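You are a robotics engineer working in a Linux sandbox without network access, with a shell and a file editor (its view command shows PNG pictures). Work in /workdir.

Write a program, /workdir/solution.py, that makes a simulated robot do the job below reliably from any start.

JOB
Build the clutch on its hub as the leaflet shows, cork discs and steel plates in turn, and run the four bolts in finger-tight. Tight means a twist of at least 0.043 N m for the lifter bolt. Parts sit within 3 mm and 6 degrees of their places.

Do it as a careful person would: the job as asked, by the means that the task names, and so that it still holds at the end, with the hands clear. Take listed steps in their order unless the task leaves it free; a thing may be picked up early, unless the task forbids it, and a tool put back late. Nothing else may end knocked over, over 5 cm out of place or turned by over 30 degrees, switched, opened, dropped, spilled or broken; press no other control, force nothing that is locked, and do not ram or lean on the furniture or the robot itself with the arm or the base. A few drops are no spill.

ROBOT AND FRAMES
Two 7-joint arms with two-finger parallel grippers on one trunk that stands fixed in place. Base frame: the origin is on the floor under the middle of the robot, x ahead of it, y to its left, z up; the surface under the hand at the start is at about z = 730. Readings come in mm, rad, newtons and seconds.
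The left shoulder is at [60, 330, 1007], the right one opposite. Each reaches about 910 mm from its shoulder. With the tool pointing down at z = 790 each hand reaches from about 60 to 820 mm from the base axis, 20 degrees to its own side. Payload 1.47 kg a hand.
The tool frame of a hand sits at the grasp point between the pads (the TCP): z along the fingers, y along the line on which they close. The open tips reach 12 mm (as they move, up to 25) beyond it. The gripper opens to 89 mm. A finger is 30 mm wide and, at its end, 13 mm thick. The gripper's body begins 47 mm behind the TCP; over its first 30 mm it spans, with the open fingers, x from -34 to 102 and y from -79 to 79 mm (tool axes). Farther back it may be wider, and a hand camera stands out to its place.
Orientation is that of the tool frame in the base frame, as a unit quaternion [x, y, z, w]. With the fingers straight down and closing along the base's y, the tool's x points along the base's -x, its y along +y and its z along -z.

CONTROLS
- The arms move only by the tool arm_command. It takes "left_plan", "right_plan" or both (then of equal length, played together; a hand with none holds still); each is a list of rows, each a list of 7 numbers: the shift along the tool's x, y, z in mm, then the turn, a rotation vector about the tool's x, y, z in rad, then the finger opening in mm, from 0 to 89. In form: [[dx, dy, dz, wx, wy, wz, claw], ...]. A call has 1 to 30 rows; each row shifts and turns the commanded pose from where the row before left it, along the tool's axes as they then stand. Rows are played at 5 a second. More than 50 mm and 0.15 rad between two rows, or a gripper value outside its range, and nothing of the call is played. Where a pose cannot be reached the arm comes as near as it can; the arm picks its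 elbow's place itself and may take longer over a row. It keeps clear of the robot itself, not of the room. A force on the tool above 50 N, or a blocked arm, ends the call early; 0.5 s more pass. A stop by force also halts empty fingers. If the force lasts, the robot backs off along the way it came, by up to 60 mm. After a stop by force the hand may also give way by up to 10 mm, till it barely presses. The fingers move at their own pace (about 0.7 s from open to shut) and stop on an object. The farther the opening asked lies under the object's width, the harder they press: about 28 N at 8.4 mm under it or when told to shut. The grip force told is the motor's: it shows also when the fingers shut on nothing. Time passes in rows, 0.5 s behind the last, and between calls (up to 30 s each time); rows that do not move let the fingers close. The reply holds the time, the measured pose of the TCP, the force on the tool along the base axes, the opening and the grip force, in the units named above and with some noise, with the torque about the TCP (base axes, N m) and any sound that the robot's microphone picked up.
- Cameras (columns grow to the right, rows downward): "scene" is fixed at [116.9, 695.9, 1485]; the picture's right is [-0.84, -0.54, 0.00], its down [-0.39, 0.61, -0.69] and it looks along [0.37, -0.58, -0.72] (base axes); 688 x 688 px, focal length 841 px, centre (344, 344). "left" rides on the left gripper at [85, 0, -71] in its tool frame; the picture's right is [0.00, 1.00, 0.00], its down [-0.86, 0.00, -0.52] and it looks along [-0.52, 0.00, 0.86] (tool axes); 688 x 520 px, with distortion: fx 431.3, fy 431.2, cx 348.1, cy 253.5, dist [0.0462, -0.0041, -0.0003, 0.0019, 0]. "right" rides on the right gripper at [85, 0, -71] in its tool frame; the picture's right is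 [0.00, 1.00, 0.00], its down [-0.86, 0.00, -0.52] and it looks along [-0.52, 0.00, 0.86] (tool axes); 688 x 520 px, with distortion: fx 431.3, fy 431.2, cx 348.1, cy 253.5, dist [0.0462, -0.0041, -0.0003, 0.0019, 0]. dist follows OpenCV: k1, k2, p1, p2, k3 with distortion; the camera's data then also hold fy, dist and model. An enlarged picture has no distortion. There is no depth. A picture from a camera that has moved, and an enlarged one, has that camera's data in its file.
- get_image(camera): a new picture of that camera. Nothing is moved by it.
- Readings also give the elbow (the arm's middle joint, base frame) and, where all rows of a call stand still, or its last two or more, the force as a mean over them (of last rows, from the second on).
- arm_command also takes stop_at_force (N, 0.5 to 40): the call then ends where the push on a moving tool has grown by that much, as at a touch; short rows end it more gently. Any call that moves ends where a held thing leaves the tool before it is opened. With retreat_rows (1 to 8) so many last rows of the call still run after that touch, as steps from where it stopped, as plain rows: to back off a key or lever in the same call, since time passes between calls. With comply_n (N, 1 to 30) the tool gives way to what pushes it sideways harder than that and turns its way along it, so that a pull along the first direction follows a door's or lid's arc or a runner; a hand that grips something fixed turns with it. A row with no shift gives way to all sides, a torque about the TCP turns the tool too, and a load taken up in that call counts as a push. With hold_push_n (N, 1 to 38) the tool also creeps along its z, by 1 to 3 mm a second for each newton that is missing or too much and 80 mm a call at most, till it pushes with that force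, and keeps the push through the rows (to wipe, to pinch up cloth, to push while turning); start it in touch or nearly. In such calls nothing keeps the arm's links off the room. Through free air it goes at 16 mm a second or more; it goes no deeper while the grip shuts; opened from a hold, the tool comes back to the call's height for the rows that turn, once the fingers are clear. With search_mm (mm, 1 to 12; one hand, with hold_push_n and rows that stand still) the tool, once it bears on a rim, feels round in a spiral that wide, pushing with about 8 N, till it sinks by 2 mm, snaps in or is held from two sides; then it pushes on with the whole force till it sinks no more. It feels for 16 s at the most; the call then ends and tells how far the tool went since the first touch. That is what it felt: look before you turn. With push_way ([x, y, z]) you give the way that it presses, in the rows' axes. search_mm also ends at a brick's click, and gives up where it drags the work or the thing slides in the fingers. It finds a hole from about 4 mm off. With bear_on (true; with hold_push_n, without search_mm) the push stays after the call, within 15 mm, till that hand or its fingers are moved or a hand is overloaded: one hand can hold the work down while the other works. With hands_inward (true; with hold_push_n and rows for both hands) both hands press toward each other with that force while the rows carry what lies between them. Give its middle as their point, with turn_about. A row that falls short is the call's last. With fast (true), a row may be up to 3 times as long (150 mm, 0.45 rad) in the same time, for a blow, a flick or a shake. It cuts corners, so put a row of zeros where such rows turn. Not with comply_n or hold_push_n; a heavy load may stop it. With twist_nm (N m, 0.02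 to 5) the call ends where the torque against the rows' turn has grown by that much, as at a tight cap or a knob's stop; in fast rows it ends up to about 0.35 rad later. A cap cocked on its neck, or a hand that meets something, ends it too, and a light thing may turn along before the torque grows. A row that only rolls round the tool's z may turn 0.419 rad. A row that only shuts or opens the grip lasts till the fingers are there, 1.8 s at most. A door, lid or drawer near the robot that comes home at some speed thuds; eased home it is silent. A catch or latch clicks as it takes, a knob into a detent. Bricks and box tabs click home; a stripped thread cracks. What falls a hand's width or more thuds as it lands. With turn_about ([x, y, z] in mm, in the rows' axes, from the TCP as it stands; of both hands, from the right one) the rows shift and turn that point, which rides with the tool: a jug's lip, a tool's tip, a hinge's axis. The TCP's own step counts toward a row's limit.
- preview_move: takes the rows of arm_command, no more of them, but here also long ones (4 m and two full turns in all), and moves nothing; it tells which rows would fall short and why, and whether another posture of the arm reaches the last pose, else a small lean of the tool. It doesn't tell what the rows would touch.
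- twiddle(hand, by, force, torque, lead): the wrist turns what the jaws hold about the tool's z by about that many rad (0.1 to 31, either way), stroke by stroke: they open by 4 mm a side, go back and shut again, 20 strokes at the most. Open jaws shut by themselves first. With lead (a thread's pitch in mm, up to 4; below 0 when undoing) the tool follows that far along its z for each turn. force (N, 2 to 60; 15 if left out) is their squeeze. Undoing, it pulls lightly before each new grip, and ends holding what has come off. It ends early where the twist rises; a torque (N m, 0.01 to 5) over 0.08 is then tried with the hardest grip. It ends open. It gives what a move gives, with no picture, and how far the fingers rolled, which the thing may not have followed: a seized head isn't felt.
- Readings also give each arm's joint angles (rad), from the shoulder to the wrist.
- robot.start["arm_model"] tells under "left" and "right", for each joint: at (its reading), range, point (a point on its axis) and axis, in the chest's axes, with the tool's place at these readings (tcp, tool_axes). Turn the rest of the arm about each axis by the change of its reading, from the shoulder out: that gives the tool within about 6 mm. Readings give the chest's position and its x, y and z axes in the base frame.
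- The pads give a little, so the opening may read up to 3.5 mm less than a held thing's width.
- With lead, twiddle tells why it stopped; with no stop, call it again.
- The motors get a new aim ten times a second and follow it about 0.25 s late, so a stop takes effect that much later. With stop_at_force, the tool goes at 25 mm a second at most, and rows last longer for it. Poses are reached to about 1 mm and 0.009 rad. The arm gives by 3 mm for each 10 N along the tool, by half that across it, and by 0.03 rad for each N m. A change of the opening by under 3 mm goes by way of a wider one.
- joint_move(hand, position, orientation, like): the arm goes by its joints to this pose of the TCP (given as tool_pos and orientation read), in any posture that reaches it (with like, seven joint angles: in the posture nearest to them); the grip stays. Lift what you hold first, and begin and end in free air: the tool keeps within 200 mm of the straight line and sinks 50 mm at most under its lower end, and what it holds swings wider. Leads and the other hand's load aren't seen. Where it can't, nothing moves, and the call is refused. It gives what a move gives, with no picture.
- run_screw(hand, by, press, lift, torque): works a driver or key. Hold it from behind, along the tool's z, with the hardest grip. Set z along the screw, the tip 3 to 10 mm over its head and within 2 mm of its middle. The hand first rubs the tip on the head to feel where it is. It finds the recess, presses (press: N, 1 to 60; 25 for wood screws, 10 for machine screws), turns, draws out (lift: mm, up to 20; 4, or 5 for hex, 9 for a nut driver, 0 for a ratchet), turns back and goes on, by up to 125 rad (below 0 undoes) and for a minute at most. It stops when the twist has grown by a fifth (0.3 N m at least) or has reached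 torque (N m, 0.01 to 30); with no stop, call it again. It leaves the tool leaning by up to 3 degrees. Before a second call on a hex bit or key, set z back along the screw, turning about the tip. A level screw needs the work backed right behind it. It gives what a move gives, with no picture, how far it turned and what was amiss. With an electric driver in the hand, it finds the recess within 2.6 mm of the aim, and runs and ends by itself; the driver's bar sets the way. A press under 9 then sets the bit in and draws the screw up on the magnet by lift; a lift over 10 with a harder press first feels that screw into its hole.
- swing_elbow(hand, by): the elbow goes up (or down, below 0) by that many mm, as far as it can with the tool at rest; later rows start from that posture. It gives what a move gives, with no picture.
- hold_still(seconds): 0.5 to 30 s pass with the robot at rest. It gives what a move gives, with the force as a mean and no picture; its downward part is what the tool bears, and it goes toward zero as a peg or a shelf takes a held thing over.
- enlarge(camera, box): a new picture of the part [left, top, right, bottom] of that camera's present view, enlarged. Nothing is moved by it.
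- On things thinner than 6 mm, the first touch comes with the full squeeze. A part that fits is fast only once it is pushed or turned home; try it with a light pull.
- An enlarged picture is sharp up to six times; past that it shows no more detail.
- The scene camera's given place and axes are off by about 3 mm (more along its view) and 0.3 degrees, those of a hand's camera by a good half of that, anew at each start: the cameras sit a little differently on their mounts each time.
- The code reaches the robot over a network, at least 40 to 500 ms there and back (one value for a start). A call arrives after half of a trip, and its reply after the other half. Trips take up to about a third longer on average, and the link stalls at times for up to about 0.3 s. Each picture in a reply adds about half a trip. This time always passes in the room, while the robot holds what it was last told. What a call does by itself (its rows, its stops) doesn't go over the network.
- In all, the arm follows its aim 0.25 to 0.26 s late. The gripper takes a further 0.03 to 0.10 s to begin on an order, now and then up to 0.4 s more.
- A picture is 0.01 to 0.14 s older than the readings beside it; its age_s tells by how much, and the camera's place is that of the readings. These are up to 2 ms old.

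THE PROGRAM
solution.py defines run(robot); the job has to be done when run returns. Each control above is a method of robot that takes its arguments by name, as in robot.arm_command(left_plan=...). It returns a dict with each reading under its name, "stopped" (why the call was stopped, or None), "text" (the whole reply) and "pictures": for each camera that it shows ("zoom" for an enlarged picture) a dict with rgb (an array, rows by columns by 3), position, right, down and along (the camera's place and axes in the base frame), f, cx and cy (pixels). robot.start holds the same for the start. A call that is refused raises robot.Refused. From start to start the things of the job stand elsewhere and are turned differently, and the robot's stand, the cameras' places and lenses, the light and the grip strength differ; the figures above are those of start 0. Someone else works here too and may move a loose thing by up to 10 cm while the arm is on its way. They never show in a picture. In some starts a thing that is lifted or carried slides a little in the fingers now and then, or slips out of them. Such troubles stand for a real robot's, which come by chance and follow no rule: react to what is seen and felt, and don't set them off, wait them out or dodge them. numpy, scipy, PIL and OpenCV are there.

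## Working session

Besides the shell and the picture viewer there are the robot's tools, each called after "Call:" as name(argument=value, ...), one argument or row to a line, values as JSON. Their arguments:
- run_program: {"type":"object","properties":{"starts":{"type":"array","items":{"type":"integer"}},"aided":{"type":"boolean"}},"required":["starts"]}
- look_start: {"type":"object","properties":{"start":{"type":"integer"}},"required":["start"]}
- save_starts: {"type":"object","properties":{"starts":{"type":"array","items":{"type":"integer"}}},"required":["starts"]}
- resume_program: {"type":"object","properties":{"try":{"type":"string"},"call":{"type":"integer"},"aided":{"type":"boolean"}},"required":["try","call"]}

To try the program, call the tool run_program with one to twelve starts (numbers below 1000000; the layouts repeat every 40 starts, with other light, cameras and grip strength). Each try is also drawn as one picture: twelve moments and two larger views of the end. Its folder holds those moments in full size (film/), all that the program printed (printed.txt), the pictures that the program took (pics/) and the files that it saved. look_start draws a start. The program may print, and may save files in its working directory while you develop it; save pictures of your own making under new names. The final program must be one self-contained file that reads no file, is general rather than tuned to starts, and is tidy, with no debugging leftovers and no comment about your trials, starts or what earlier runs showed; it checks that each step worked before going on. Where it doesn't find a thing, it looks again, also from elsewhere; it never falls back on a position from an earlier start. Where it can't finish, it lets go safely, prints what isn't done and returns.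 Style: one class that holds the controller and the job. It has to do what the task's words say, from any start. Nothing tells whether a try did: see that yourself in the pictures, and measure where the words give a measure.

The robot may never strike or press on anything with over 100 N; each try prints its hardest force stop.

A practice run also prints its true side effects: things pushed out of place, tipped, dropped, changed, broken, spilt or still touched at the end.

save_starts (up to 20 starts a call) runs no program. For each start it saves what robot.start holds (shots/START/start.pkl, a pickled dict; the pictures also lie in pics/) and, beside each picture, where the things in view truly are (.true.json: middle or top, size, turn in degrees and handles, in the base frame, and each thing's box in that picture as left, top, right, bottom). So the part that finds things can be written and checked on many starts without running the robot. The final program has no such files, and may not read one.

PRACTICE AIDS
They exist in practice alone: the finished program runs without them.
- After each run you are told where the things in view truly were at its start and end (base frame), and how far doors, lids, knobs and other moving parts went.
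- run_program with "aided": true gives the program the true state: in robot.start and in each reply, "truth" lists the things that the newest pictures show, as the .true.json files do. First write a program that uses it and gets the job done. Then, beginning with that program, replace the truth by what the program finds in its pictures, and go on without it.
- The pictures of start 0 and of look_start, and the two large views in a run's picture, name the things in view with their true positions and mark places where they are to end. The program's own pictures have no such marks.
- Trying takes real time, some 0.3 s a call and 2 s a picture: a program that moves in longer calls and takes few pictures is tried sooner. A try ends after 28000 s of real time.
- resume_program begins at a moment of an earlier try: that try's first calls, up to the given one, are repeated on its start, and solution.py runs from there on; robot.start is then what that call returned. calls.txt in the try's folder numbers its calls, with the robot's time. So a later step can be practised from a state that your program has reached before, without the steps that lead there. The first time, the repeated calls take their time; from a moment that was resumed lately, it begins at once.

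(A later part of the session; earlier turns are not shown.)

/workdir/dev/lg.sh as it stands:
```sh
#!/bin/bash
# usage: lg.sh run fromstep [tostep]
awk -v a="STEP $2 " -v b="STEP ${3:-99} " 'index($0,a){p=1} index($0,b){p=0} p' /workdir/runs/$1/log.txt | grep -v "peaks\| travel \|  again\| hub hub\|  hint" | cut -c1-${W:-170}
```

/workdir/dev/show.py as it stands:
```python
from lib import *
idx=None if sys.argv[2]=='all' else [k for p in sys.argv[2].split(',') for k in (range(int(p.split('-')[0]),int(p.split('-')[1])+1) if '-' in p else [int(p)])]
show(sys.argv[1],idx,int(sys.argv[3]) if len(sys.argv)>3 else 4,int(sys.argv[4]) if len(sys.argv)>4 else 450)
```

Call:
run_program(
  starts=[169,178,186,176,198,267,154,159,145,168,183,140],
)

```text
start 169: the program ran to its end; ended at 2078 s after 1069 calls; force stops 0; side effects: none; picture: runs/070_start169/film.png
truly, at the start (base frame, mm): cork clutch disc middle [434.0, 156.0, 744.0], turned -90.0 degrees; steel clutch plate middle [393.0, -123.0, 740.0], turned 73.0 degrees; cork clutch disc middle [526.0, -100.0, 744.0], turned -179.0 degrees; steel clutch plate middle [456.0, -203.0, 744.0], turned 63.0 degrees; cork clutch disc middle [514.0, 403.0, 735.0], turned -53.0 degrees; steel clutch plate middle [585.0, -410.0, 741.0], turned -120.0 degrees; cork clutch disc middle [436.0, 302.0, 744.0], turned -134.0 degrees; gold pressure plate middle [413.0, -247.0, 751.0], turned 48.0 degrees; blue coil spring middle [507.0, 14.0, 738.0], turned -90.0 degrees; blue coil spring middle [447.0, 11.0, 749.0], turned 99.0 degrees; blue coil spring middle [408.0, 14.0, 749.0], turned 105.0 degrees; blue coil spring middle [703.0, 28.0, 741.0], turned -75.0 degrees; star plate middle [553.0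, -446.0, 739.0], turned -147.0 degrees; lifter bolt middle [686.0, 244.0, 741.0], turned 125.0 degrees; lifter bolt middle [376.0, -30.0, 749.0], turned -103.0 degrees; lifter bolt middle [336.0, 3.0, 741.0], turned -140.0 degrees
truly, at the end (base frame, mm): cork clutch disc middle [429.0, -25.0, 780.0], turned -30.0 degrees; steel clutch plate middle [430.0, -26.0, 773.0], turned 89.0 degrees; cork clutch disc middle [430.0, -25.0, 766.0], turned 180.0 degrees; steel clutch plate middle [430.0, -26.0, 769.0], turned 60.0 degrees; cork clutch disc middle [430.0, -24.0, 775.0], turned -150.0 degrees; steel clutch plate middle [429.0, -25.0, 778.0], turned -30.0 degrees; cork clutch disc middle [431.0, -25.0, 771.0], turned -151.0 degrees; gold pressure plate middle [430.0, -25.0, 788.0], turned 90.0 degrees; blue coil spring middle [446.0, -39.0, 795.0], turned -16.0 degrees; blue coil spring middle [415.0, -39.0, 795.0], turned 60.0 degrees; blue coil spring middle [416.0, -11.0, 795.0], turned -10.0 degrees; blue coil spring middle [444.0, -10.0, 795.0], turned -99.0 degrees; star plate middle [430.0, -26.0, 810.0], turned -89.0 degrees; lifter bolt middle [415.0, -40.0, 809.0], turned -159.0 degrees; lifter bolt middle [415.0, -10.0, 809.0], turned -138.0 degrees; lifter bolt middle [445.0, -10.0, 810.0], turned -131.0 degrees
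The clutch is built and its four bolts are finger-tight.

start 178: the program ran to its end; ended at 1600 s after 918 calls; force stops 0; side effects: none; picture: runs/070_start178/film.png
truly, at the start (base frame, mm): cork clutch disc middle [308.0, 35.0, 740.0], turned 135.0 degrees; steel clutch plate middle [335.0, -365.0, 740.0], turned 82.0 degrees; cork clutch disc middle [342.0, 305.0, 744.0], turned 13.0 degrees; steel clutch plate middle [477.0, -462.0, 744.0], turned -146.0 degrees; cork clutch disc middle [401.0, 185.0, 743.0], turned -151.0 degrees; steel clutch plate middle [502.0, -401.0, 745.0], turned -33.0 degrees; cork clutch disc middle [534.0, 291.0, 744.0], turned -96.0 degrees; gold pressure plate middle [328.0, -281.0, 749.0], turned 148.0 degrees; blue coil spring middle [458.0, -12.0, 741.0], turned 126.0 degrees; blue coil spring middle [448.0, -157.0, 741.0], turned 9.0 degrees; blue coil spring middle [538.0, -98.0, 747.0], turned 97.0 degrees; blue coil spring middle [629.0, 97.0, 741.0], turned 5.0 degrees; star plate middle [495.0, -443.0, 751.0], turned -143.0 degrees; lifter bolt middle [635.0, 211.0, 741.0], turned -88.0 degrees; lifter bolt middle [424.0, 39.0, 741.0], turned -89.0 degrees; lifter bolt middle [633.0, -94.0, 741.0], turned 69.0 degrees
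truly, at the end (base frame, mm): cork clutch disc middle [380.0, -75.0, 766.0], turned 150.0 degrees; steel clutch plate middle [381.0, -75.0, 778.0], turned 60.0 degrees; cork clutch disc middle [380.0, -75.0, 775.0], turned 0.0 degrees; steel clutch plate middle [380.0, -75.0, 773.0], turned -60.0 degrees; cork clutch disc middle [380.0, -75.0, 771.0], turned 120.0 degrees; steel clutch plate middle [380.0, -75.0, 769.0], turned 60.0 degrees; cork clutch disc middle [380.0, -76.0, 780.0], turned -180.0 degrees; gold pressure plate middle [380.0, -75.0, 788.0], turned -180.0 degrees; blue coil spring middle [396.0, -60.0, 795.0], turned 46.0 degrees; blue coil spring middle [365.0, -61.0, 795.0], turned 31.0 degrees; blue coil spring middle [366.0, -91.0, 795.0], turned 127.0 degrees; blue coil spring middle [395.0, -90.0, 795.0], turned -44.0 degrees; star plate middle [380.0, -76.0, 810.0], turned -90.0 degrees; lifter bolt middle [365.0, -90.0, 809.0], turned -4.0 degrees; lifter bolt middle [395.0, -60.0, 810.0], turned -177.0 degrees; lifter bolt middle [365.0, -60.0, 809.0], turned -179.0 degrees
The clutch is built and its four bolts are finger-tight.

start 186: the program ran to its end; ended at 1628 s after 818 calls; force stops 0; side effects: none; picture: runs/070_start186/film.png
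truly, at the start (base frame, mm): cork clutch disc middle [314.0, 351.0, 744.0], turned 14.0 degrees; steel clutch plate middle [290.0, -95.0, 736.0], turned 111.0 degrees; cork clutch disc middle [336.0, 202.0, 744.0], turned -173.0 degrees; steel clutch plate middle [294.0, -414.0, 741.0], turned 153.0 degrees; cork clutch disc middle [467.0, 388.0, 740.0], turned -96.0 degrees; steel clutch plate middle [415.0, -320.0, 742.0], turned 0.0 degrees; cork clutch disc middle [450.0, 212.0, 744.0], turned -83.0 degrees; gold pressure plate middle [238.0, -226.0, 749.0], turned 19.0 degrees; blue coil spring middle [402.0, 60.0, 738.0], turned -41.0 degrees; blue coil spring middle [445.0, 76.0, 738.0], turned 85.0 degrees; blue coil spring middle [424.0, -13.0, 741.0], turned 75.0 degrees; blue coil spring middle [536.0, -63.0, 747.0], turned -33.0 degrees; star plate middle [620.0, -270.0, 734.0], turned 124.0 degrees; lifter bolt middle [495.0, -135.0, 737.0], turned -8.0 degrees; lifter bolt middle [591.0, -75.0, 736.0], turned -89.0 degrees; lifter bolt middle [227.0, -3.0, 741.0], turned 146.0 degrees
truly, at the end (base frame, mm): cork clutch disc middle [330.0, -25.0, 775.0], turned -59.0 degrees; steel clutch plate middle [329.0, -25.0, 769.0], turned 148.0 degrees; cork clutch disc middle [330.0, -24.0, 766.0], turned -177.0 degrees; steel clutch plate middle [331.0, -25.0, 778.0], turned 150.0 degrees; cork clutch disc middle [330.0, -26.0, 780.0], turned -148.0 degrees; steel clutch plate middle [331.0, -25.0, 773.0], turned 0.0 degrees; cork clutch disc middle [331.0, -25.0, 771.0], turned -150.0 degrees; gold pressure plate middle [330.0, -25.0, 788.0], turned 90.0 degrees; blue coil spring middle [315.0, -10.0, 795.0], turned -51.0 degrees; blue coil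 spring middle [344.0, -40.0, 795.0], turned -79.0 degrees; blue coil spring middle [345.0, -10.0, 795.0], turned 9.0 degrees; blue coil spring middle [316.0, -41.0, 795.0], turned 24.0 degrees; star plate middle [329.0, -25.0, 810.0], turned 180.0 degrees; lifter bolt middle [345.0, -40.0, 809.0], turned 54.0 degrees; lifter bolt middle [315.0, -10.0, 809.0], turned -46.0 degrees; lifter bolt middle [345.0, -10.0, 809.0], turned -110.0 degrees
The clutch is built and its four bolts are finger-tight.

start 176: the program ran to its end; ended at 1775 s after 1016 calls; force stops 0; side effects: none; picture: runs/070_start176/film.png
truly, at the start (base frame, mm): cork clutch disc middle [394.0, 383.0, 741.0], turned 9.0 degrees; steel clutch plate middle [313.0, -359.0, 745.0], turned -76.0 degrees; cork clutch disc middle [329.0, 192.0, 744.0], turned -98.0 degrees; steel clutch plate middle [285.0, -117.0, 741.0], turned -33.0 degrees; cork clutch disc middle [499.0, 338.0, 742.0], turned -151.0 degrees; steel clutch plate middle [277.0, -402.0, 739.0], turned -178.0 degrees; cork clutch disc middle [470.0, 136.0, 744.0], turned -70.0 degrees; gold pressure plate middle [465.0, -323.0, 748.0], turned 41.0 degrees; blue coil spring middle [619.0, 230.0, 741.0], turned -16.0 degrees; blue coil spring middle [444.0, -133.0, 738.0], turned -21.0 degrees; blue coil spring middle [286.0, -11.0, 749.0], turned -68.0 degrees; blue coil spring middle [229.0, 0.0, 741.0], turned -101.0 degrees; star plate middle [300.0, -162.0, 744.0], turned 139.0 degrees; lifter bolt middle [226.0, 243.0, 741.0], turned 32.0 degrees; lifter bolt middle [579.0, 166.0, 741.0], turned -148.0 degrees; lifter bolt middle [224.0, 46.0, 741.0], turned 79.0 degrees
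truly, at the end (base frame, mm): cork clutch disc middle [330.0, -25.0, 780.0], turned -90.0 degrees; cork clutch disc middle [330.0, -26.0, 771.0], turned -91.0 degrees; steel clutch plate middle [330.0, -25.0, 778.0], turned 1.0 degrees; cork clutch disc middle [329.0, -25.0, 775.0], turned 121.0 degrees; steel clutch plate middle [330.0, -26.0, 773.0], turned 119.0 degrees; cork clutch disc middle [331.0, -24.0, 766.0], turned -120.0 degrees; gold pressure plate middle [330.0, -26.0, 788.0], turned 90.0 degrees; blue coil spring middle [315.0, -41.0, 795.0], turned -21.0 degrees; blue coil spring middle [315.0, -11.0, 795.0], turned -144.0 degrees; blue coil spring middle [346.0, -40.0, 795.0], turned 71.0 degrees; blue coil spring middle [345.0, -10.0, 795.0], turned -115.0 degrees; star plate middle [330.0, -25.0, 810.0], turned -178.0 degrees; lifter bolt middle [315.0, -40.0, 809.0], turned 134.0 degrees; lifter bolt middle [345.0, -40.0, 809.0], turned -53.0 degrees; lifter bolt middle [345.0, -10.0, 810.0], turned -134.0 degrees; lifter bolt middle [315.0, -10.0, 809.0], turned -112.0 degrees
The clutch is built and its four bolts are finger-tight.

start 198: the program ran to its end; ended at 1777 s after 895 calls; force stops 0; side effects: none; picture: runs/070_start198/film.png
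truly, at the start (base frame, mm): cork clutch disc middle [299.0, 403.0, 735.0], turned 17.0 degrees; steel clutch plate middle [491.0, -355.0, 741.0], turned 172.0 degrees; cork clutch disc middle [318.0, 148.0, 744.0], turned -99.0 degrees; steel clutch plate middle [464.0, -216.0, 744.0], turned -109.0 degrees; cork clutch disc middle [444.0, 355.0, 744.0], turned -28.0 degrees; steel clutch plate middle [473.0, -159.0, 745.0], turned -76.0 degrees; cork clutch disc middle [463.0, 176.0, 744.0], turned -46.0 degrees; gold pressure plate middle [293.0, -286.0, 749.0], turned -64.0 degrees; blue coil spring middle [573.0, -205.0, 741.0], turned -58.0 degrees; blue coil spring middle [421.0, 33.0, 741.0], turned 29.0 degrees; blue coil spring middle [575.0, 156.0, 741.0], turned -95.0 degrees; blue coil spring middle [282.0, -121.0, 741.0], turned -166.0 degrees; star plate middle [524.0, 241.0, 739.0], turned -12.0 degrees; lifter bolt middle [393.0, -51.0, 741.0], turned -118.0 degrees; lifter bolt middle [286.0, -38.0, 749.0], turned -55.0 degrees; lifter bolt middle [538.0, 66.0, 746.0], turned -174.0 degrees
truly, at the end (base frame, mm): cork clutch disc middle [330.0, -26.0, 780.0], turned -90.0 degrees; steel clutch plate middle [329.0, -25.0, 778.0], turned -180.0 degrees; cork clutch disc middle [330.0, -25.0, 766.0], turned -120.0 degrees; steel clutch plate middle [329.0, -25.0, 773.0], turned -121.0 degrees; cork clutch disc middle [331.0, -24.0, 775.0], turned -121.0 degrees; steel clutch plate middle [330.0, -25.0, 769.0], turned -90.0 degrees; cork clutch disc middle [330.0, -24.0, 771.0], turned -29.0 degrees; gold pressure plate middle [330.0, -25.0, 788.0], turned -89.0 degrees; blue coil spring middle [316.0, -10.0, 795.0], turned -23.0 degrees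; blue coil spring middle [345.0, -10.0, 795.0], turned 45.0 degrees; blue coil spring middle [346.0, -40.0, 795.0], turned -126.0 degrees; blue coil spring middle [315.0, -39.0, 795.0], turned 170.0 degrees; star plate middle [331.0, -25.0, 810.0], turned 0.0 degrees; lifter bolt middle [315.0, -10.0, 809.0], turned 13.0 degrees; lifter bolt middle [345.0, -40.0, 809.0], turned -27.0 degrees; lifter bolt middle [315.0, -40.0, 809.0], turned -81.0 degrees
The clutch is built and its four bolts are finger-tight.

start 267: the program ran to its end; ended at 1799 s after 1142 calls; force stops 0; side effects: none; picture: runs/070_start267/film.png
truly, at the start (base frame, mm): cork clutch disc middle [515.0, 310.0, 739.0], turned -62.0 degrees; steel clutch plate middle [509.0, -308.0, 741.0], turned -56.0 degrees; cork clutch disc middle [590.0, 152.0, 744.0], turned -3.0 degrees; steel clutch plate middle [515.0, -318.0, 739.0], turned -61.0 degrees; cork clutch disc middle [677.0, 236.0, 744.0], turned 85.0 degrees; steel clutch plate middle [520.0, -318.0, 741.0], turned -154.0 degrees; cork clutch disc middle [728.0, 359.0, 735.0], turned 46.0 degrees; gold pressure plate middle [776.0, -336.0, 748.0], turned 152.0 degrees; blue coil spring middle [705.0, -8.0, 747.0], turned -133.0 degrees; blue coil spring middle [584.0, -132.0, 749.0], turned 140.0 degrees; blue coil spring middle [845.0, 38.0, 741.0], turned 31.0 degrees; star plate middle [520.0, 45.0, 738.0], turned -113.0 degrees; lifter bolt middle [650.0, -43.0, 741.0], turned -79.0 degrees; lifter bolt middle [474.0, -96.0, 741.0], turned 37.0 degrees; lifter bolt middle [844.0, -58.0, 741.0], turned -21.0 degrees; lifter bolt middle [472.0, -175.0, 741.0], turned 110.0 degrees
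truly, at the end (base frame, mm): cork clutch disc middle [580.0, -75.0, 775.0], turned 0.0 degrees; steel clutch plate middle [581.0, -75.0, 769.0], turned -29.0 degrees; cork clutch disc middle [580.0, -74.0, 766.0], turned -30.0 degrees; cork clutch disc middle [581.0, -75.0, 771.0], turned 61.0 degrees; steel clutch plate middle [580.0, -75.0, 773.0], turned -60.0 degrees; cork clutch disc middle [580.0, -75.0, 780.0], turned -30.0 degrees; gold pressure plate middle [580.0, -75.0, 788.0], turned -90.0 degrees; blue coil spring middle [596.0, -60.0, 795.0], turned -132.0 degrees; blue coil spring middle [566.0, -60.0, 795.0], turned 99.0 degrees; blue coil spring middle [596.0, -90.0, 795.0], turned 64.0 degrees; blue coil spring middle [565.0, -90.0, 795.0], turned 43.0 degrees; star plate middle [580.0, -75.0, 810.0], turned 0.0 degrees; lifter bolt middle [565.0, -90.0, 809.0], turned 15.0 degrees; lifter bolt middle [595.0, -60.0, 810.0], turned 30.0 degrees; lifter bolt middle [595.0, -90.0, 809.0], turned 165.0 degrees; lifter bolt middle [565.0, -60.0, 810.0], turned 104.0 degrees
The clutch is built and its four bolts are finger-tight.

start 154: the program ran to its end; ended at 2159 s after 1046 calls; force stops 0; side effects: none; picture: runs/070_start154/film.png
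truly, at the start (base frame, mm): cork clutch disc middle [401.0, 400.0, 739.0], turned -2.0 degrees; steel clutch plate middle [433.0, -179.0, 744.0], turned 10.0 degrees; cork clutch disc middle [383.0, 43.0, 737.0], turned -106.0 degrees; steel clutch plate middle [630.0, -208.0, 743.0], turned -74.0 degrees; cork clutch disc middle [390.0, 287.0, 739.0], turned 25.0 degrees; steel clutch plate middle [428.0, -401.0, 740.0], turned -161.0 degrees; cork clutch disc middle [590.0, 233.0, 744.0], turned -126.0 degrees; gold pressure plate middle [431.0, -238.0, 750.0], turned 55.0 degrees; blue coil spring middle [496.0, 97.0, 741.0], turned -44.0 degrees; blue coil spring middle [660.0, -73.0, 747.0], turned -20.0 degrees; blue coil spring middle [401.0, -58.0, 749.0], turned 154.0 degrees; star plate middle [645.0, -356.0, 743.0], turned -159.0 degrees; lifter bolt middle [676.0, -23.0, 746.0], turned -31.0 degrees; lifter bolt middle [580.0, 107.0, 736.0], turned -164.0 degrees; lifter bolt middle [705.0, 81.0, 737.0], turned -64.0 degrees; lifter bolt middle [345.0, -64.0, 741.0], turned 161.0 degrees
truly, at the end (base frame, mm): cork clutch disc middle [431.0, -25.0, 780.0], turned -60.0 degrees; steel clutch plate middle [430.0, -25.0, 778.0], turned 0.0 degrees; cork clutch disc middle [430.0, -24.0, 766.0], turned -149.0 degrees; steel clutch plate middle [430.0, -24.0, 769.0], turned -89.0 degrees; cork clutch disc middle [430.0, -25.0, 775.0], turned 30.0 degrees; steel clutch plate middle [431.0, -25.0, 773.0], turned 180.0 degrees; cork clutch disc middle [430.0, -25.0, 771.0], turned -180.0 degrees; gold pressure plate middle [430.0, -25.0, 788.0], turned 90.0 degrees; blue coil spring middle [445.0, -11.0, 795.0], turned -47.0 degrees; blue coil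 spring middle [416.0, -40.0, 795.0], turned -26.0 degrees; blue coil spring middle [445.0, -40.0, 795.0], turned 82.0 degrees; blue coil spring middle [416.0, -10.0, 795.0], turned 48.0 degrees; star plate middle [430.0, -25.0, 810.0], turned -89.0 degrees; lifter bolt middle [415.0, -40.0, 809.0], turned 174.0 degrees; lifter bolt middle [415.0, -10.0, 809.0], turned -79.0 degrees; lifter bolt middle [445.0, -40.0, 810.0], turned -89.0 degrees
The clutch is built and its four bolts are finger-tight.

start 159: the program ran to its end; ended at 2147 s after 994 calls; force stops 0; side effects: none; picture: runs/070_start159/film.png
truly, at the start (base frame, mm): cork clutch disc middle [424.0, 307.0, 744.0], turned 49.0 degrees; steel clutch plate middle [365.0, -462.0, 744.0], turned -173.0 degrees; cork clutch disc middle [452.0, 139.0, 744.0], turned -75.0 degrees; steel clutch plate middle [352.0, -463.0, 741.0], turned 0.0 degrees; cork clutch disc middle [521.0, 357.0, 739.0], turned 49.0 degrees; steel clutch plate middle [318.0, -235.0, 738.0], turned -131.0 degrees; cork clutch disc middle [536.0, 52.0, 745.0], turned 73.0 degrees; gold pressure plate middle [454.0, -289.0, 749.0], turned 54.0 degrees; blue coil spring middle [331.0, 27.0, 741.0], turned 58.0 degrees; blue coil spring middle [276.0, 69.0, 741.0], turned 4.0 degrees; blue coil spring middle [280.0, -24.0, 741.0], turned -37.0 degrees; star plate middle [598.0, 197.0, 739.0], turned 3.0 degrees; lifter bolt middle [389.0, 7.0, 736.0], turned 128.0 degrees; lifter bolt middle [432.0, -161.0, 741.0], turned 25.0 degrees; lifter bolt middle [659.0, -133.0, 741.0], turned 15.0 degrees; lifter bolt middle [384.0, -33.0, 749.0], turned 63.0 degrees
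truly, at the end (base frame, mm): cork clutch disc middle [379.0, -75.0, 775.0], turned -30.0 degrees; steel clutch plate middle [380.0, -75.0, 769.0], turned -59.0 degrees; cork clutch disc middle [380.0, -76.0, 771.0], turned -59.0 degrees; steel clutch plate middle [379.0, -75.0, 778.0], turned 90.0 degrees; cork clutch disc middle [379.0, -75.0, 780.0], turned -30.0 degrees; steel clutch plate middle [380.0, -75.0, 773.0], turned -148.0 degrees; cork clutch disc middle [380.0, -74.0, 766.0], turned 90.0 degrees; gold pressure plate middle [381.0, -75.0, 788.0], turned 90.0 degrees; blue coil spring middle [395.0, -90.0, 795.0], turned 60.0 degrees; blue coil spring middle [365.0, -89.0, 795.0], turned -42.0 degrees; blue coil spring middle [365.0, -60.0, 795.0], turned 172.0 degrees; blue coil spring middle [396.0, -60.0, 795.0], turned -34.0 degrees; star plate middle [380.0, -74.0, 810.0], turned 0.0 degrees; lifter bolt middle [365.0, -60.0, 810.0], turned 150.0 degrees; lifter bolt middle [395.0, -60.0, 810.0], turned 7.0 degrees; lifter bolt middle [365.0, -90.0, 810.0], turned 38.0 degrees
The clutch is built and its four bolts are finger-tight.

start 145: the program ran to its end; ended at 1719 s after 933 calls; force stops 0; side effects: none; picture: runs/070_start145/film.png
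truly, at the start (base frame, mm): cork clutch disc middle [518.0, 256.0, 743.0], turned 176.0 degrees; steel clutch plate middle [437.0, -502.0, 738.0], turned 153.0 degrees; cork clutch disc middle [481.0, 107.0, 740.0], turned -123.0 degrees; steel clutch plate middle [451.0, -510.0, 742.0], turned 91.0 degrees; cork clutch disc middle [662.0, 48.0, 744.0], turned -84.0 degrees; steel clutch plate middle [515.0, -437.0, 744.0], turned -5.0 degrees; cork clutch disc middle [455.0, -157.0, 739.0], turned 160.0 degrees; gold pressure plate middle [752.0, -209.0, 750.0], turned 8.0 degrees; blue coil spring middle [494.0, -25.0, 741.0], turned 51.0 degrees; blue coil spring middle [560.0, -38.0, 738.0], turned 179.0 degrees; blue coil spring middle [622.0, -96.0, 741.0], turned 18.0 degrees; blue coil spring middle [605.0, -149.0, 741.0], turned -153.0 degrees; star plate middle [644.0, -318.0, 739.0], turned 3.0 degrees; lifter bolt middle [588.0, -212.0, 741.0], turned -167.0 degrees; lifter bolt middle [787.0, 21.0, 741.0], turned -79.0 degrees; lifter bolt middle [744.0, -51.0, 746.0], turned -150.0 degrees
truly, at the end (base frame, mm): cork clutch disc middle [530.0, -125.0, 780.0], turned 90.0 degrees; steel clutch plate middle [530.0, -125.0, 773.0], turned -120.0 degrees; cork clutch disc middle [530.0, -124.0, 775.0], turned -90.0 degrees; steel clutch plate middle [530.0, -124.0, 769.0], turned 179.0 degrees; cork clutch disc middle [529.0, -126.0, 771.0], turned -150.0 degrees; steel clutch plate middle [530.0, -125.0, 777.0], turned 30.0 degrees; cork clutch disc middle [530.0, -125.0, 766.0], turned 180.0 degrees; gold pressure plate middle [530.0, -125.0, 788.0], turned 0.0 degrees; blue coil spring middle [515.0, -110.0, 795.0], turned 82.0 degrees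; blue coil spring middle [545.0, -139.0, 795.0], turned -88.0 degrees; blue coil spring middle [516.0, -140.0, 795.0], turned 77.0 degrees; blue coil spring middle [545.0, -109.0, 795.0], turned -127.0 degrees; star plate middle [530.0, -125.0, 810.0], turned -179.0 degrees; lifter bolt middle [545.0, -110.0, 810.0], turned 120.0 degrees; lifter bolt middle [515.0, -110.0, 810.0], turned -115.0 degrees; lifter bolt middle [515.0, -140.0, 810.0], turned -119.0 degrees
The clutch is built and its four bolts are finger-tight.

start 168: the program ran to its end; ended at 2207 s after 1072 calls; force stops 0; side effects: none; picture: runs/070_start168/film.png
truly, at the start (base frame, mm): cork clutch disc middle [553.0, 146.0, 744.0], turned 45.0 degrees; steel clutch plate middle [293.0, -39.0, 738.0], turned 121.0 degrees; cork clutch disc middle [375.0, 208.0, 744.0], turned -26.0 degrees; steel clutch plate middle [340.0, -320.0, 744.0], turned 79.0 degrees; cork clutch disc middle [512.0, 266.0, 741.0], turned -45.0 degrees; steel clutch plate middle [532.0, -547.0, 738.0], turned 36.0 degrees; cork clutch disc middle [558.0, -3.0, 745.0], turned 33.0 degrees; gold pressure plate middle [369.0, -484.0, 749.0], turned -71.0 degrees; blue coil spring middle [462.0, -130.0, 738.0], turned -90.0 degrees; blue coil spring middle [627.0, -290.0, 741.0], turned 145.0 degrees; blue coil spring middle [289.0, -233.0, 741.0], turned 55.0 degrees; blue coil spring middle [607.0, -161.0, 747.0], turned -74.0 degrees; star plate middle [430.0, 9.0, 739.0], turned 109.0 degrees; lifter bolt middle [562.0, -106.0, 746.0], turned -135.0 degrees; lifter bolt middle [427.0, -48.0, 741.0], turned 133.0 degrees; lifter bolt middle [442.0, -122.0, 740.0], turned -63.0 degrees
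truly, at the end (base frame, mm): cork clutch disc middle [379.0, -125.0, 771.0], turned 61.0 degrees; steel clutch plate middle [381.0, -125.0, 769.0], turned 120.0 degrees; cork clutch disc middle [380.0, -125.0, 775.0], turned -31.0 degrees; steel clutch plate middle [380.0, -124.0, 773.0], turned 121.0 degrees; cork clutch disc middle [380.0, -126.0, 780.0], turned -60.0 degrees; steel clutch plate middle [380.0, -124.0, 778.0], turned 90.0 degrees; cork clutch disc middle [380.0, -124.0, 766.0], turned 91.0 degrees; gold pressure plate middle [380.0, -125.0, 788.0], turned 0.0 degrees; blue coil spring middle [395.0, -140.0, 795.0], turned 51.0 degrees; blue coil spring middle [364.0, -110.0, 795.0], turned 172.0 degrees; blue coil spring middle [394.0, -110.0, 795.0], turned 91.0 degrees; blue coil spring middle [365.0, -140.0, 795.0], turned -72.0 degrees; star plate middle [379.0, -125.0, 810.0], turned 90.0 degrees; lifter bolt middle [365.0, -110.0, 809.0], turned 47.0 degrees; lifter bolt middle [365.0, -140.0, 809.0], turned 5.0 degrees; lifter bolt middle [395.0, -110.0, 809.0], turned -88.0 degrees
The clutch is built and its four bolts are finger-tight.

start 183: the program ran to its end; ended at 1720 s after 852 calls; force stops 0; side effects: none; picture: runs/070_start183/film.png
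truly, at the start (base frame, mm): cork clutch disc middle [648.0, 359.0, 739.0], turned 47.0 degrees; steel clutch plate middle [408.0, -401.0, 740.0], turned 136.0 degrees; cork clutch disc middle [387.0, 313.0, 744.0], turned 98.0 degrees; steel clutch plate middle [416.0, -379.0, 745.0], turned 17.0 degrees; cork clutch disc middle [516.0, 411.0, 735.0], turned -50.0 degrees; steel clutch plate middle [439.0, -256.0, 743.0], turned 135.0 degrees; cork clutch disc middle [554.0, 255.0, 744.0], turned 52.0 degrees; gold pressure plate middle [591.0, -318.0, 749.0], turned 95.0 degrees; blue coil spring middle [694.0, -28.0, 741.0], turned 147.0 degrees; blue coil spring middle [665.0, 158.0, 741.0], turned 39.0 degrees; blue coil spring middle [681.0, 112.0, 741.0], turned -170.0 degrees; blue coil spring middle [321.0, 41.0, 741.0], turned 106.0 degrees; star plate middle [487.0, -335.0, 745.0], turned -127.0 degrees; lifter bolt middle [321.0, 139.0, 741.0], turned -72.0 degrees; lifter bolt middle [339.0, 7.0, 740.0], turned 152.0 degrees; lifter bolt middle [395.0, -86.0, 749.0], turned -42.0 degrees
truly, at the end (base frame, mm): cork clutch disc middle [430.0, -25.0, 775.0], turned 30.0 degrees; steel clutch plate middle [430.0, -25.0, 778.0], turned 178.0 degrees; cork clutch disc middle [431.0, -25.0, 771.0], turned 90.0 degrees; steel clutch plate middle [430.0, -26.0, 769.0], turned 30.0 degrees; cork clutch disc middle [431.0, -26.0, 780.0], turned -150.0 degrees; steel clutch plate middle [430.0, -25.0, 773.0], turned 150.0 degrees; cork clutch disc middle [430.0, -26.0, 766.0], turned -30.0 degrees; gold pressure plate middle [429.0, -25.0, 788.0], turned 90.0 degrees; blue coil spring middle [415.0, -40.0, 795.0], turned 165.0 degrees; blue coil spring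 middle [445.0, -39.0, 795.0], turned 12.0 degrees; blue coil spring middle [414.0, -10.0, 795.0], turned 152.0 degrees; blue coil spring middle [444.0, -10.0, 795.0], turned 113.0 degrees; star plate middle [429.0, -25.0, 810.0], turned 180.0 degrees; lifter bolt middle [445.0, -10.0, 809.0], turned 28.0 degrees; lifter bolt middle [445.0, -40.0, 809.0], turned -92.0 degrees; lifter bolt middle [415.0, -40.0, 809.0], turned -176.0 degrees
The clutch is built and its four bolts are finger-tight.

start 140: the program ran to its end; ended at 1015 s after 691 calls; force stops 0; side effects: none; picture: runs/070_start140/film.png
truly, at the start (base frame, mm): cork clutch disc middle [269.0, 249.0, 741.0], turned 115.0 degrees; steel clutch plate middle [261.0, -503.0, 738.0], turned -147.0 degrees; cork clutch disc middle [308.0, 54.0, 744.0], turned 37.0 degrees; steel clutch plate middle [320.0, -395.0, 744.0], turned 147.0 degrees; cork clutch disc middle [448.0, 284.0, 741.0], turned -89.0 degrees; steel clutch plate middle [262.0, -449.0, 744.0], turned 16.0 degrees; cork clutch disc middle [509.0, 79.0, 744.0], turned 34.0 degrees; gold pressure plate middle [287.0, -466.0, 752.0], turned 145.0 degrees; blue coil spring middle [245.0, -228.0, 741.0], turned 178.0 degrees; blue coil spring middle [528.0, -63.0, 747.0], turned -140.0 degrees; blue coil spring middle [237.0, -90.0, 741.0], turned 127.0 degrees; blue coil spring middle [408.0, -96.0, 738.0], turned 89.0 degrees; star plate middle [433.0, -288.0, 747.0], turned 173.0 degrees; lifter bolt middle [367.0, -177.0, 749.0], turned 1.0 degrees; lifter bolt middle [576.0, -157.0, 741.0], turned 89.0 degrees; lifter bolt middle [408.0, -197.0, 736.0], turned 83.0 degrees
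truly, at the end (base frame, mm): cork clutch disc middle [269.0, 249.0, 741.0], turned 115.0 degrees; steel clutch plate middle [261.0, -503.0, 739.0], turned -147.0 degrees; cork clutch disc middle [330.0, -124.0, 766.0], turned 30.0 degrees; steel clutch plate middle [333.0, -384.0, 744.0], turned 154.0 degrees; cork clutch disc middle [448.0, 284.0, 741.0], turned -89.0 degrees; steel clutch plate middle [265.0, -437.0, 741.0], turned 25.0 degrees; cork clutch disc middle [509.0, 79.0, 744.0], turned 34.0 degrees; gold pressure plate middle [483.0, -414.0, 747.0], turned -179.0 degrees; blue coil spring middle [245.0, -228.0, 741.0], turned 178.0 degrees; blue coil spring middle [528.0, -63.0, 747.0], turned -140.0 degrees; blue coil spring middle [237.0, -90.0, 741.0], turned 127.0 degrees; blue coil spring middle [408.0, -96.0, 738.0], turned 89.0 degrees; star plate middle [433.0, -288.0, 747.0], turned 173.0 degrees; lifter bolt middle [367.0, -177.0, 749.0], turned 1.0 degrees; lifter bolt middle [576.0, -157.0, 741.0], turned 89.0 degrees; lifter bolt middle [408.0, -197.0, 736.0], turned 83.0 degrees
Not done: these parts are not fitted: steel plate, cork disc, steel plate, cork disc, steel plate, cork disc, pressure plate, spring, spring, spring, spring, star plate, bolt, bolt, bolt, bolt.
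```

```bash
cd /workdir/dev; W=200 ./lg.sh 070_start140 1 2 | grep -v -E "inspect|turns" | head -70 | cut -c1-200; grep -E "LOOSE" ../runs/070_start140/log.txt | grep -E "steel|gold" | cut -c1-150
```

```text
[120/83] STEP 1 steel 131.4 cpu 40 wall 331 {'joint_move': 35.5, 'arm_command': 13.8, 'enlarge': 117.6, 'hold_still': 5.3}
[127/88] grip right gold cost 1.1 room 6.3 final at [ 319.87 -488.54  756.77] tilt 4 below 4.0 width 23.7 clash -16.5 z [-0.23 -0.41 -0.88]
[132/90]   close in [ 0.11 -0.15 -0.3 ] depth 4.3 of 4.0 aside 0.2 push 0.2
[133/90]   shut 24.3 19.2 [0.2, -0.4, 0.3]
[135/91]   load sc 0.71 slid [ 0.75 -0.08  0.79  0.67  0.02 -1.32] opening 24.3 19.4
[135/91] carry right [ 523.   -411.97  786.51]
[137/91] arm_command STOP stopped in row 9 (right hand): touch
[137/91] PARKED gold [ 481.38 -413.9   741.81] tilt 0.0 yaw 1.1 sc 0.00 z [ 0.   -0.5  -0.86] True
[145/95] grip left steel cost 14.7 room 4.7 final at [ 307.38 -448.31  746.42] tilt 8 below 0.5 width 11.0 clash -0.8 z [ 0.13 -0.46 -0.88]
[153/97]   close in [ 0.4   0.16 -9.52] depth 10.0 of 0.5 aside 1.3 push 0.6
[154/97]   shut 14.3 22.1 [0.3, -0.8, -0.3]
[165/102] grip left steel cost 11.5 room -0.1 final at [ 302.01 -432.43  749.52] tilt 11 below 6.0 width 11.0 clash -2.6 z [ 0.47 -0.61 -0.64]
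[167/102] REFUSED it found no way there; nothing moved
[168/102] REFUSED it found no way there; nothing moved
[169/102] REFUSED it found no way there; nothing moved
[170/102] REFUSED it found no way there; nothing moved
[170/102] RISE left [ 54.  34.  -1.  83. -48.  24.  47.]
[175/104]   close in [ 0.5  -1.22  0.57] depth 5.5 of 6.0 aside 0.1 push 0.1
[176/104]   shut 13.9 21.7 [0.0, 0.7, 0.1]
[179/104] REFUSED it found no way there; nothing moved
[180/104] REFUSED it found no way there; nothing moved
[180/104] REFUSED it found no way there; nothing moved
[180/104] REFUSED it found no way there; nothing moved
[180/104] RISE left [ 79.  56. -11.  73. -67.  11.  74.]
[188/109] grip left steel cost 14.9 room 4.6 final at [ 308.38 -454.77  750.46] tilt 11 below 6.0 width 11.0 clash 1.5 z [ 0.16 -0.49 -0.86]
[195/111]   close in [-0.68  0.43 -0.6 ] depth 6.5 of 6.0 aside 0.8 push 1.4
[196/111]   shut 14.4 19.8 [0.2, 0.2, 0.7]
[207/116] grip left steel cost 16.3 room 1.9 final at [ 305.65 -433.64  750.15] tilt 11 below 3.7 width 11.0 clash -1.8 z [ 0.46 -0.62 -0.63]
[214/118]   close in [-0.27 -0.45  0.11] depth 3.5 of 3.7 aside 0.4 push 0.4
[215/118]   shut 13.7 18.3 [0.2, 0.3, -0.5]
[226/123] grip left steel cost 17.6 room 5.3 final at [ 312.25 -456.58  750.98] tilt 11 below 6.0 width 11.0 clash 1.0 z [ 0.15 -0.49 -0.86]
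[233/125]   close in [-0.39 -0.25 -1.14] depth 7.0 of 6.0 aside 0.6 push 0.7
[234/125]   shut 14.0 21.5 [0.7, -0.1, 0.1]
[244/129] grip left steel cost 19.6 room -0.1 final at [ 308.98 -432.89  750.49] tilt 11 below 6.0 width 11.0 clash -3.7 z [ 0.46 -0.62 -0.64]
[251/131]   close in [-0.04 -0.72 -0.14] depth 6.1 of 6.0 aside 0.4 push -0.9
[252/131]   shut 14.1 21.1 [0.1, 0.5, -1.1]
[262/135] grip left steel cost 17.5 room 6.9 final at [ 315.84 -455.28  752.71] tilt 11 below 6.0 width 11.0 clash -0.6 z [ 0.16 -0.5  -0.85]
[269/137]   close in [-0.47  1.35  0.54] depth 5.4 of 6.0 aside 0.4 push -0.2
[270/137]   shut 14.3 19.0 [0.3, 0.0, 0.4]
[280/141] grip left steel cost 10.2 room 6.9 final at [ 235.26 -429.46  735.71] tilt 11 below 3.7 width 11.0 clash 0.4 z [-0.23 -0.59 -0.77]
[287/143]   close in [-0.09 -0.17 -0.35] depth 4.0 of 3.7 aside 0.0 push -0.4
[288/143]   shut 13.6 20.5 [-0.1, 0.1, 0.5]
[298/147] grip left steel cost 16.6 room 6.1 final at [ 233.01 -428.64  734.87] tilt 11 below 3.7 width 11.0 clash 1.2 z [-0.23 -0.59 -0.77]
[305/149]   close in [-0.69 -0.05  0.24] depth 3.3 of 3.7 aside 0.5 push 1.0
[306/149]   shut 13.6 21.5 [-0.4, 1.6, 1.9]
[317/154] grip left steel cost 22.2 room 6.1 final at [ 312.51 -453.05  751.98] tilt 11 below 6.0 width 11.0 clash -0.1 z [ 0.15 -0.5  -0.86]
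[324/156]   close in [ 0.02  0.08 -0.31] depth 6.3 of 6.0 aside 0.0 push -0.3
[325/156]   shut 14.1 21.7 [0.7, -0.3, 0.6]
[336/161] grip left steel cost 17.4 room 7.2 final at [ 232.89 -428.45  735.9 ] tilt 11 below 3.7 width 11.0 clash 0.1 z [-0.23 -0.6  -0.77]
[343/163]   close in [ 0.76 -0.28  0.26] depth 3.6 of 3.7 aside 0.8 push 1.1
[344/163]   shut 13.3 20.7 [0.4, 0.0, 0.9]
[354/167] grip left steel cost 23.3 room 0.3 final at [ 309.53 -430.35  750.65] tilt 11 below 6.0 width 11.0 clash -3.8 z [ 0.46 -0.62 -0.63]
[361/169]   close in [-0.01 -0.79 -0.29] depth 6.3 of 6.0 aside 0.4 push 0.0
[362/169]   shut 13.9 21.2 [0.8, -0.3, 0.9]
[372/173] grip left steel cost 27.0 room 7.4 final at [ 315.41 -452.35  751.85] tilt 11 below 6.0 width 11.0 clash 0.2 z [ 0.15 -0.5  -0.85]
[379/175]   close in [-0.36  0.11  0.07] depth 5.9 of 6.0 aside 0.3 push -1.0
[380/175]   shut 14.2 19.8 [-0.1, 0.3, -0.4]
[390/179] grip left steel cost 23.5 room 6.5 final at [ 233.65 -426.99  735.24] tilt 11 below 3.7 width 11.0 clash 0.8 z [-0.23 -0.59 -0.77]
[397/181]   close in [ 0.03 -0.66  0.23] depth 3.5 of 3.7 aside 0.4 push -0.4
[398/181]   shut 13.8 22.0 [-0.3, -0.1, 1.0]
[408/185] grip left steel cost 27.1 room 6.7 final at [ 233.19 -425.    735.36] tilt 11 below 3.7 width 11.0 clash 0.7 z [-0.23 -0.59 -0.77]
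[415/187]   close in [ 0.1  -0.35  0.23] depth 3.5 of 3.7 aside 0.3 push 1.0
[416/187]   shut 13.5 18.4 [-0.8, 1.8, 1.7]
[426/191] grip left steel cost 27.6 room 2.5 final at [ 309.25 -427.61  750.44] tilt 11 below 3.7 width 11.0 clash -1.2 z [ 0.46 -0.62 -0.63]
[433/193]   close in [ 0.36 -0.57  1.51] depth 2.3 of 3.7 aside 0.3 push -1.0
[434/193]   shut 13.7 20.4 [-0.2, -0.5, -0.1]
[444/197] grip left steel cost 31.6 room 7.6 final at [ 315.87 -449.66  751.6 ] tilt 12 below 6.0 width 11.0 clash 0.5 z [ 0.15 -0.49 -0.86]
[451/199]   close in [-0.4   0.35 -0.64] depth 6.6 of 6.0 aside 0.5 push 0.4
[452/199]   shut 14.0 20.7 [0.6, 0.3, 0.0]
[462/203] grip left steel cost 30.2 room 7.1 final at [ 234.02 -423.27  735.67] tilt 11 below 3.7 width 11.0 clash 0.4 z [-0.24 -0.59 -0.77]
[98/76] LOOSE [ 285.5  -464.91  751.47] gold [ 285.89 -464.81  745.28] tilt 3.7 yaw -34.4 sc 0.65
[98/76] LOOSE [ 319.12 -393.98  742.65] steel [ 319.12 -393.97  741.65] tilt 0.5 yaw -2.6 sc 0.57
[98/76] LOOSE [ 261.17 -448.61  743.01] steel [ 261.21 -448.59  742.01] tilt 2.7 yaw -13.4 sc 0.58
[98/76] LOOSE [ 260.22 -501.8   737.34] steel [ 260.37 -501.81  736.35] tilt 8.6 yaw 2.2 sc 0.77
```

```bash
cd /workdir/dev; timeout 100 python3 show.py 070_start140 92,95,97,104,111,143 3 520; sed -n '/^\[137\/91\] PARKED/,/^\[166/p' ../runs/070_start140/log.txt | cut -c1-170 | head -40
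```

```text
[137/91] PARKED gold [ 481.38 -413.9   741.81] tilt 0.0 yaw 1.1 sc 0.00 z [ 0.   -0.5  -0.86] True
[139/91] travel right 0 [ 305.51 -423.61  895.56] [ -9. -22.  -0. 150. -15.  70. 148.]
[141/91] inspect right [ 262.27 -449.08  743.31] 250.0 (90, 75, 62)
[143/93]   again steel [ 320.38 -393.98  742.3 ] tilt 0.3 yaw -2.8 sc 0.84 moved [-0.06  0.31  0.44]
[144/94]   again steel [ 262.34 -448.73  739.23] tilt 8.2 yaw -14.5 sc 0.58 moved [ 0.02  0.33 -3.08]
[145/95]   again steel [ 261.67 -501.78  736.7 ] tilt 8.7 yaw 2.1 sc 0.70 moved [0.03 0.21 0.42]
[145/95] peaks []
[145/95] grip left steel cost 14.7 room 4.7 final at [ 307.38 -448.31  746.42] tilt 8 below 0.5 width 11.0 clash -0.8 z [ 0.13 -0.46 -0.88]
[145/95] travel right 0 [ 550. -420. 1250.] [-14. -24.  -0. 114.  13.  47. -19.]
[147/95] travel left 1 [ 301.38 -451.16  790.3 ] [ 73.  70.  -0.  48.   2.  34. -20.]
[150/96]   again steel [ 261.29 -449.57  740.44] tilt 10.4 yaw -14.4 sc 0.71 moved [-1.05 -0.84  1.21]
[153/97]   again steel [ 261.24 -449.67  741.41] tilt 10.7 yaw -14.4 sc 0.75 moved [-0.05 -0.1   0.97]
[153/97]   close in [ 0.4   0.16 -9.52] depth 10.0 of 0.5 aside 1.3 push 0.6
[154/97]   shut 14.3 22.1 [0.3, -0.8, -0.3]
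[157/97] travel left 1 [ 550.  470. 1250.] [-21. -21.  -0. 111.  20.  49. -29.]
[159/97] travel right 0 [ 285.77 -406.01  894.64] [ -1. -35.   0. 161. -21.  67. 129.]
[160/97] inspect right [ 261.06 -449.69  742.39] 250.0 (90, 75, 62)
[162/99]   again steel [ 321.01 -394.49  741.49] tilt 0.3 yaw -2.8 sc 0.84 moved [ 0.63 -0.51 -0.81]
[163/100]   again steel [ 263.15 -454.53  740.49] tilt 11.2 yaw -16.3 sc 0.60 moved [ 1.9  -4.86 -0.92]
[164/101]   again steel [ 261.8  -502.49  735.73] tilt 8.6 yaw 2.9 sc 0.71 moved [ 0.13 -0.72 -0.97]
[164/101] peaks [[322, -394, 28]]
[165/102]   hint cork [ 322. -394.] proof 0.07 gold [ 320.75 -395.15  734.72] tilt 3.5 yaw -0.1 sc 0.12
[165/102] peaks []
[165/102] grip left steel cost 11.5 room -0.1 final at [ 302.01 -432.43  749.52] tilt 11 below 6.0 width 11.0 clash -2.6 z [ 0.47 -0.61 -0.64]
[165/102] travel right 0 [ 550. -420. 1250.] [-14. -24.  -0. 114.  13.  47. -19.]
[167/102] travel left 1 [ 291.53 -427.36  786.45] [ 73.  60.   0.  70. -83.  16.  83.]
[167/102] REFUSED it found no way there; nothing moved
[168/102] REFUSED it found no way there; nothing moved
[169/102] REFUSED it found no way there; nothing moved
[170/102] REFUSED it found no way there; nothing moved
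[170/102] RISE left [ 54.  34.  -1.  83. -48.  24.  47.]
[171/102] travel left 0 [ 291.53 -427.36  786.45] [ 73.  60.   0.  70. -83.  16.  83.]
[173/103]   again steel [ 263.37 -454.94  741.49] tilt 11.2 yaw -16.2 sc 0.68 moved [ 0.22 -0.41  1.  ]
[175/104]   again steel [ 262.93 -454.55  741.08] tilt 11.3 yaw -16.0 sc 0.71 moved [-0.44  0.4  -0.41]
[175/104]   close in [ 0.5  -1.22  0.57] depth 5.5 of 6.0 aside 0.1 push 0.1
[176/104]   shut 13.9 21.7 [0.0, 0.7, 0.1]
[179/104] travel left 1 [ 550.  470. 1250.] [-21. -21.  -0. 111.  20.  49. -29.]
[179/104] REFUSED it found no way there; nothing moved
[180/104] REFUSED it found no way there; nothing moved
[180/104] REFUSED it found no way there; nothing moved
```

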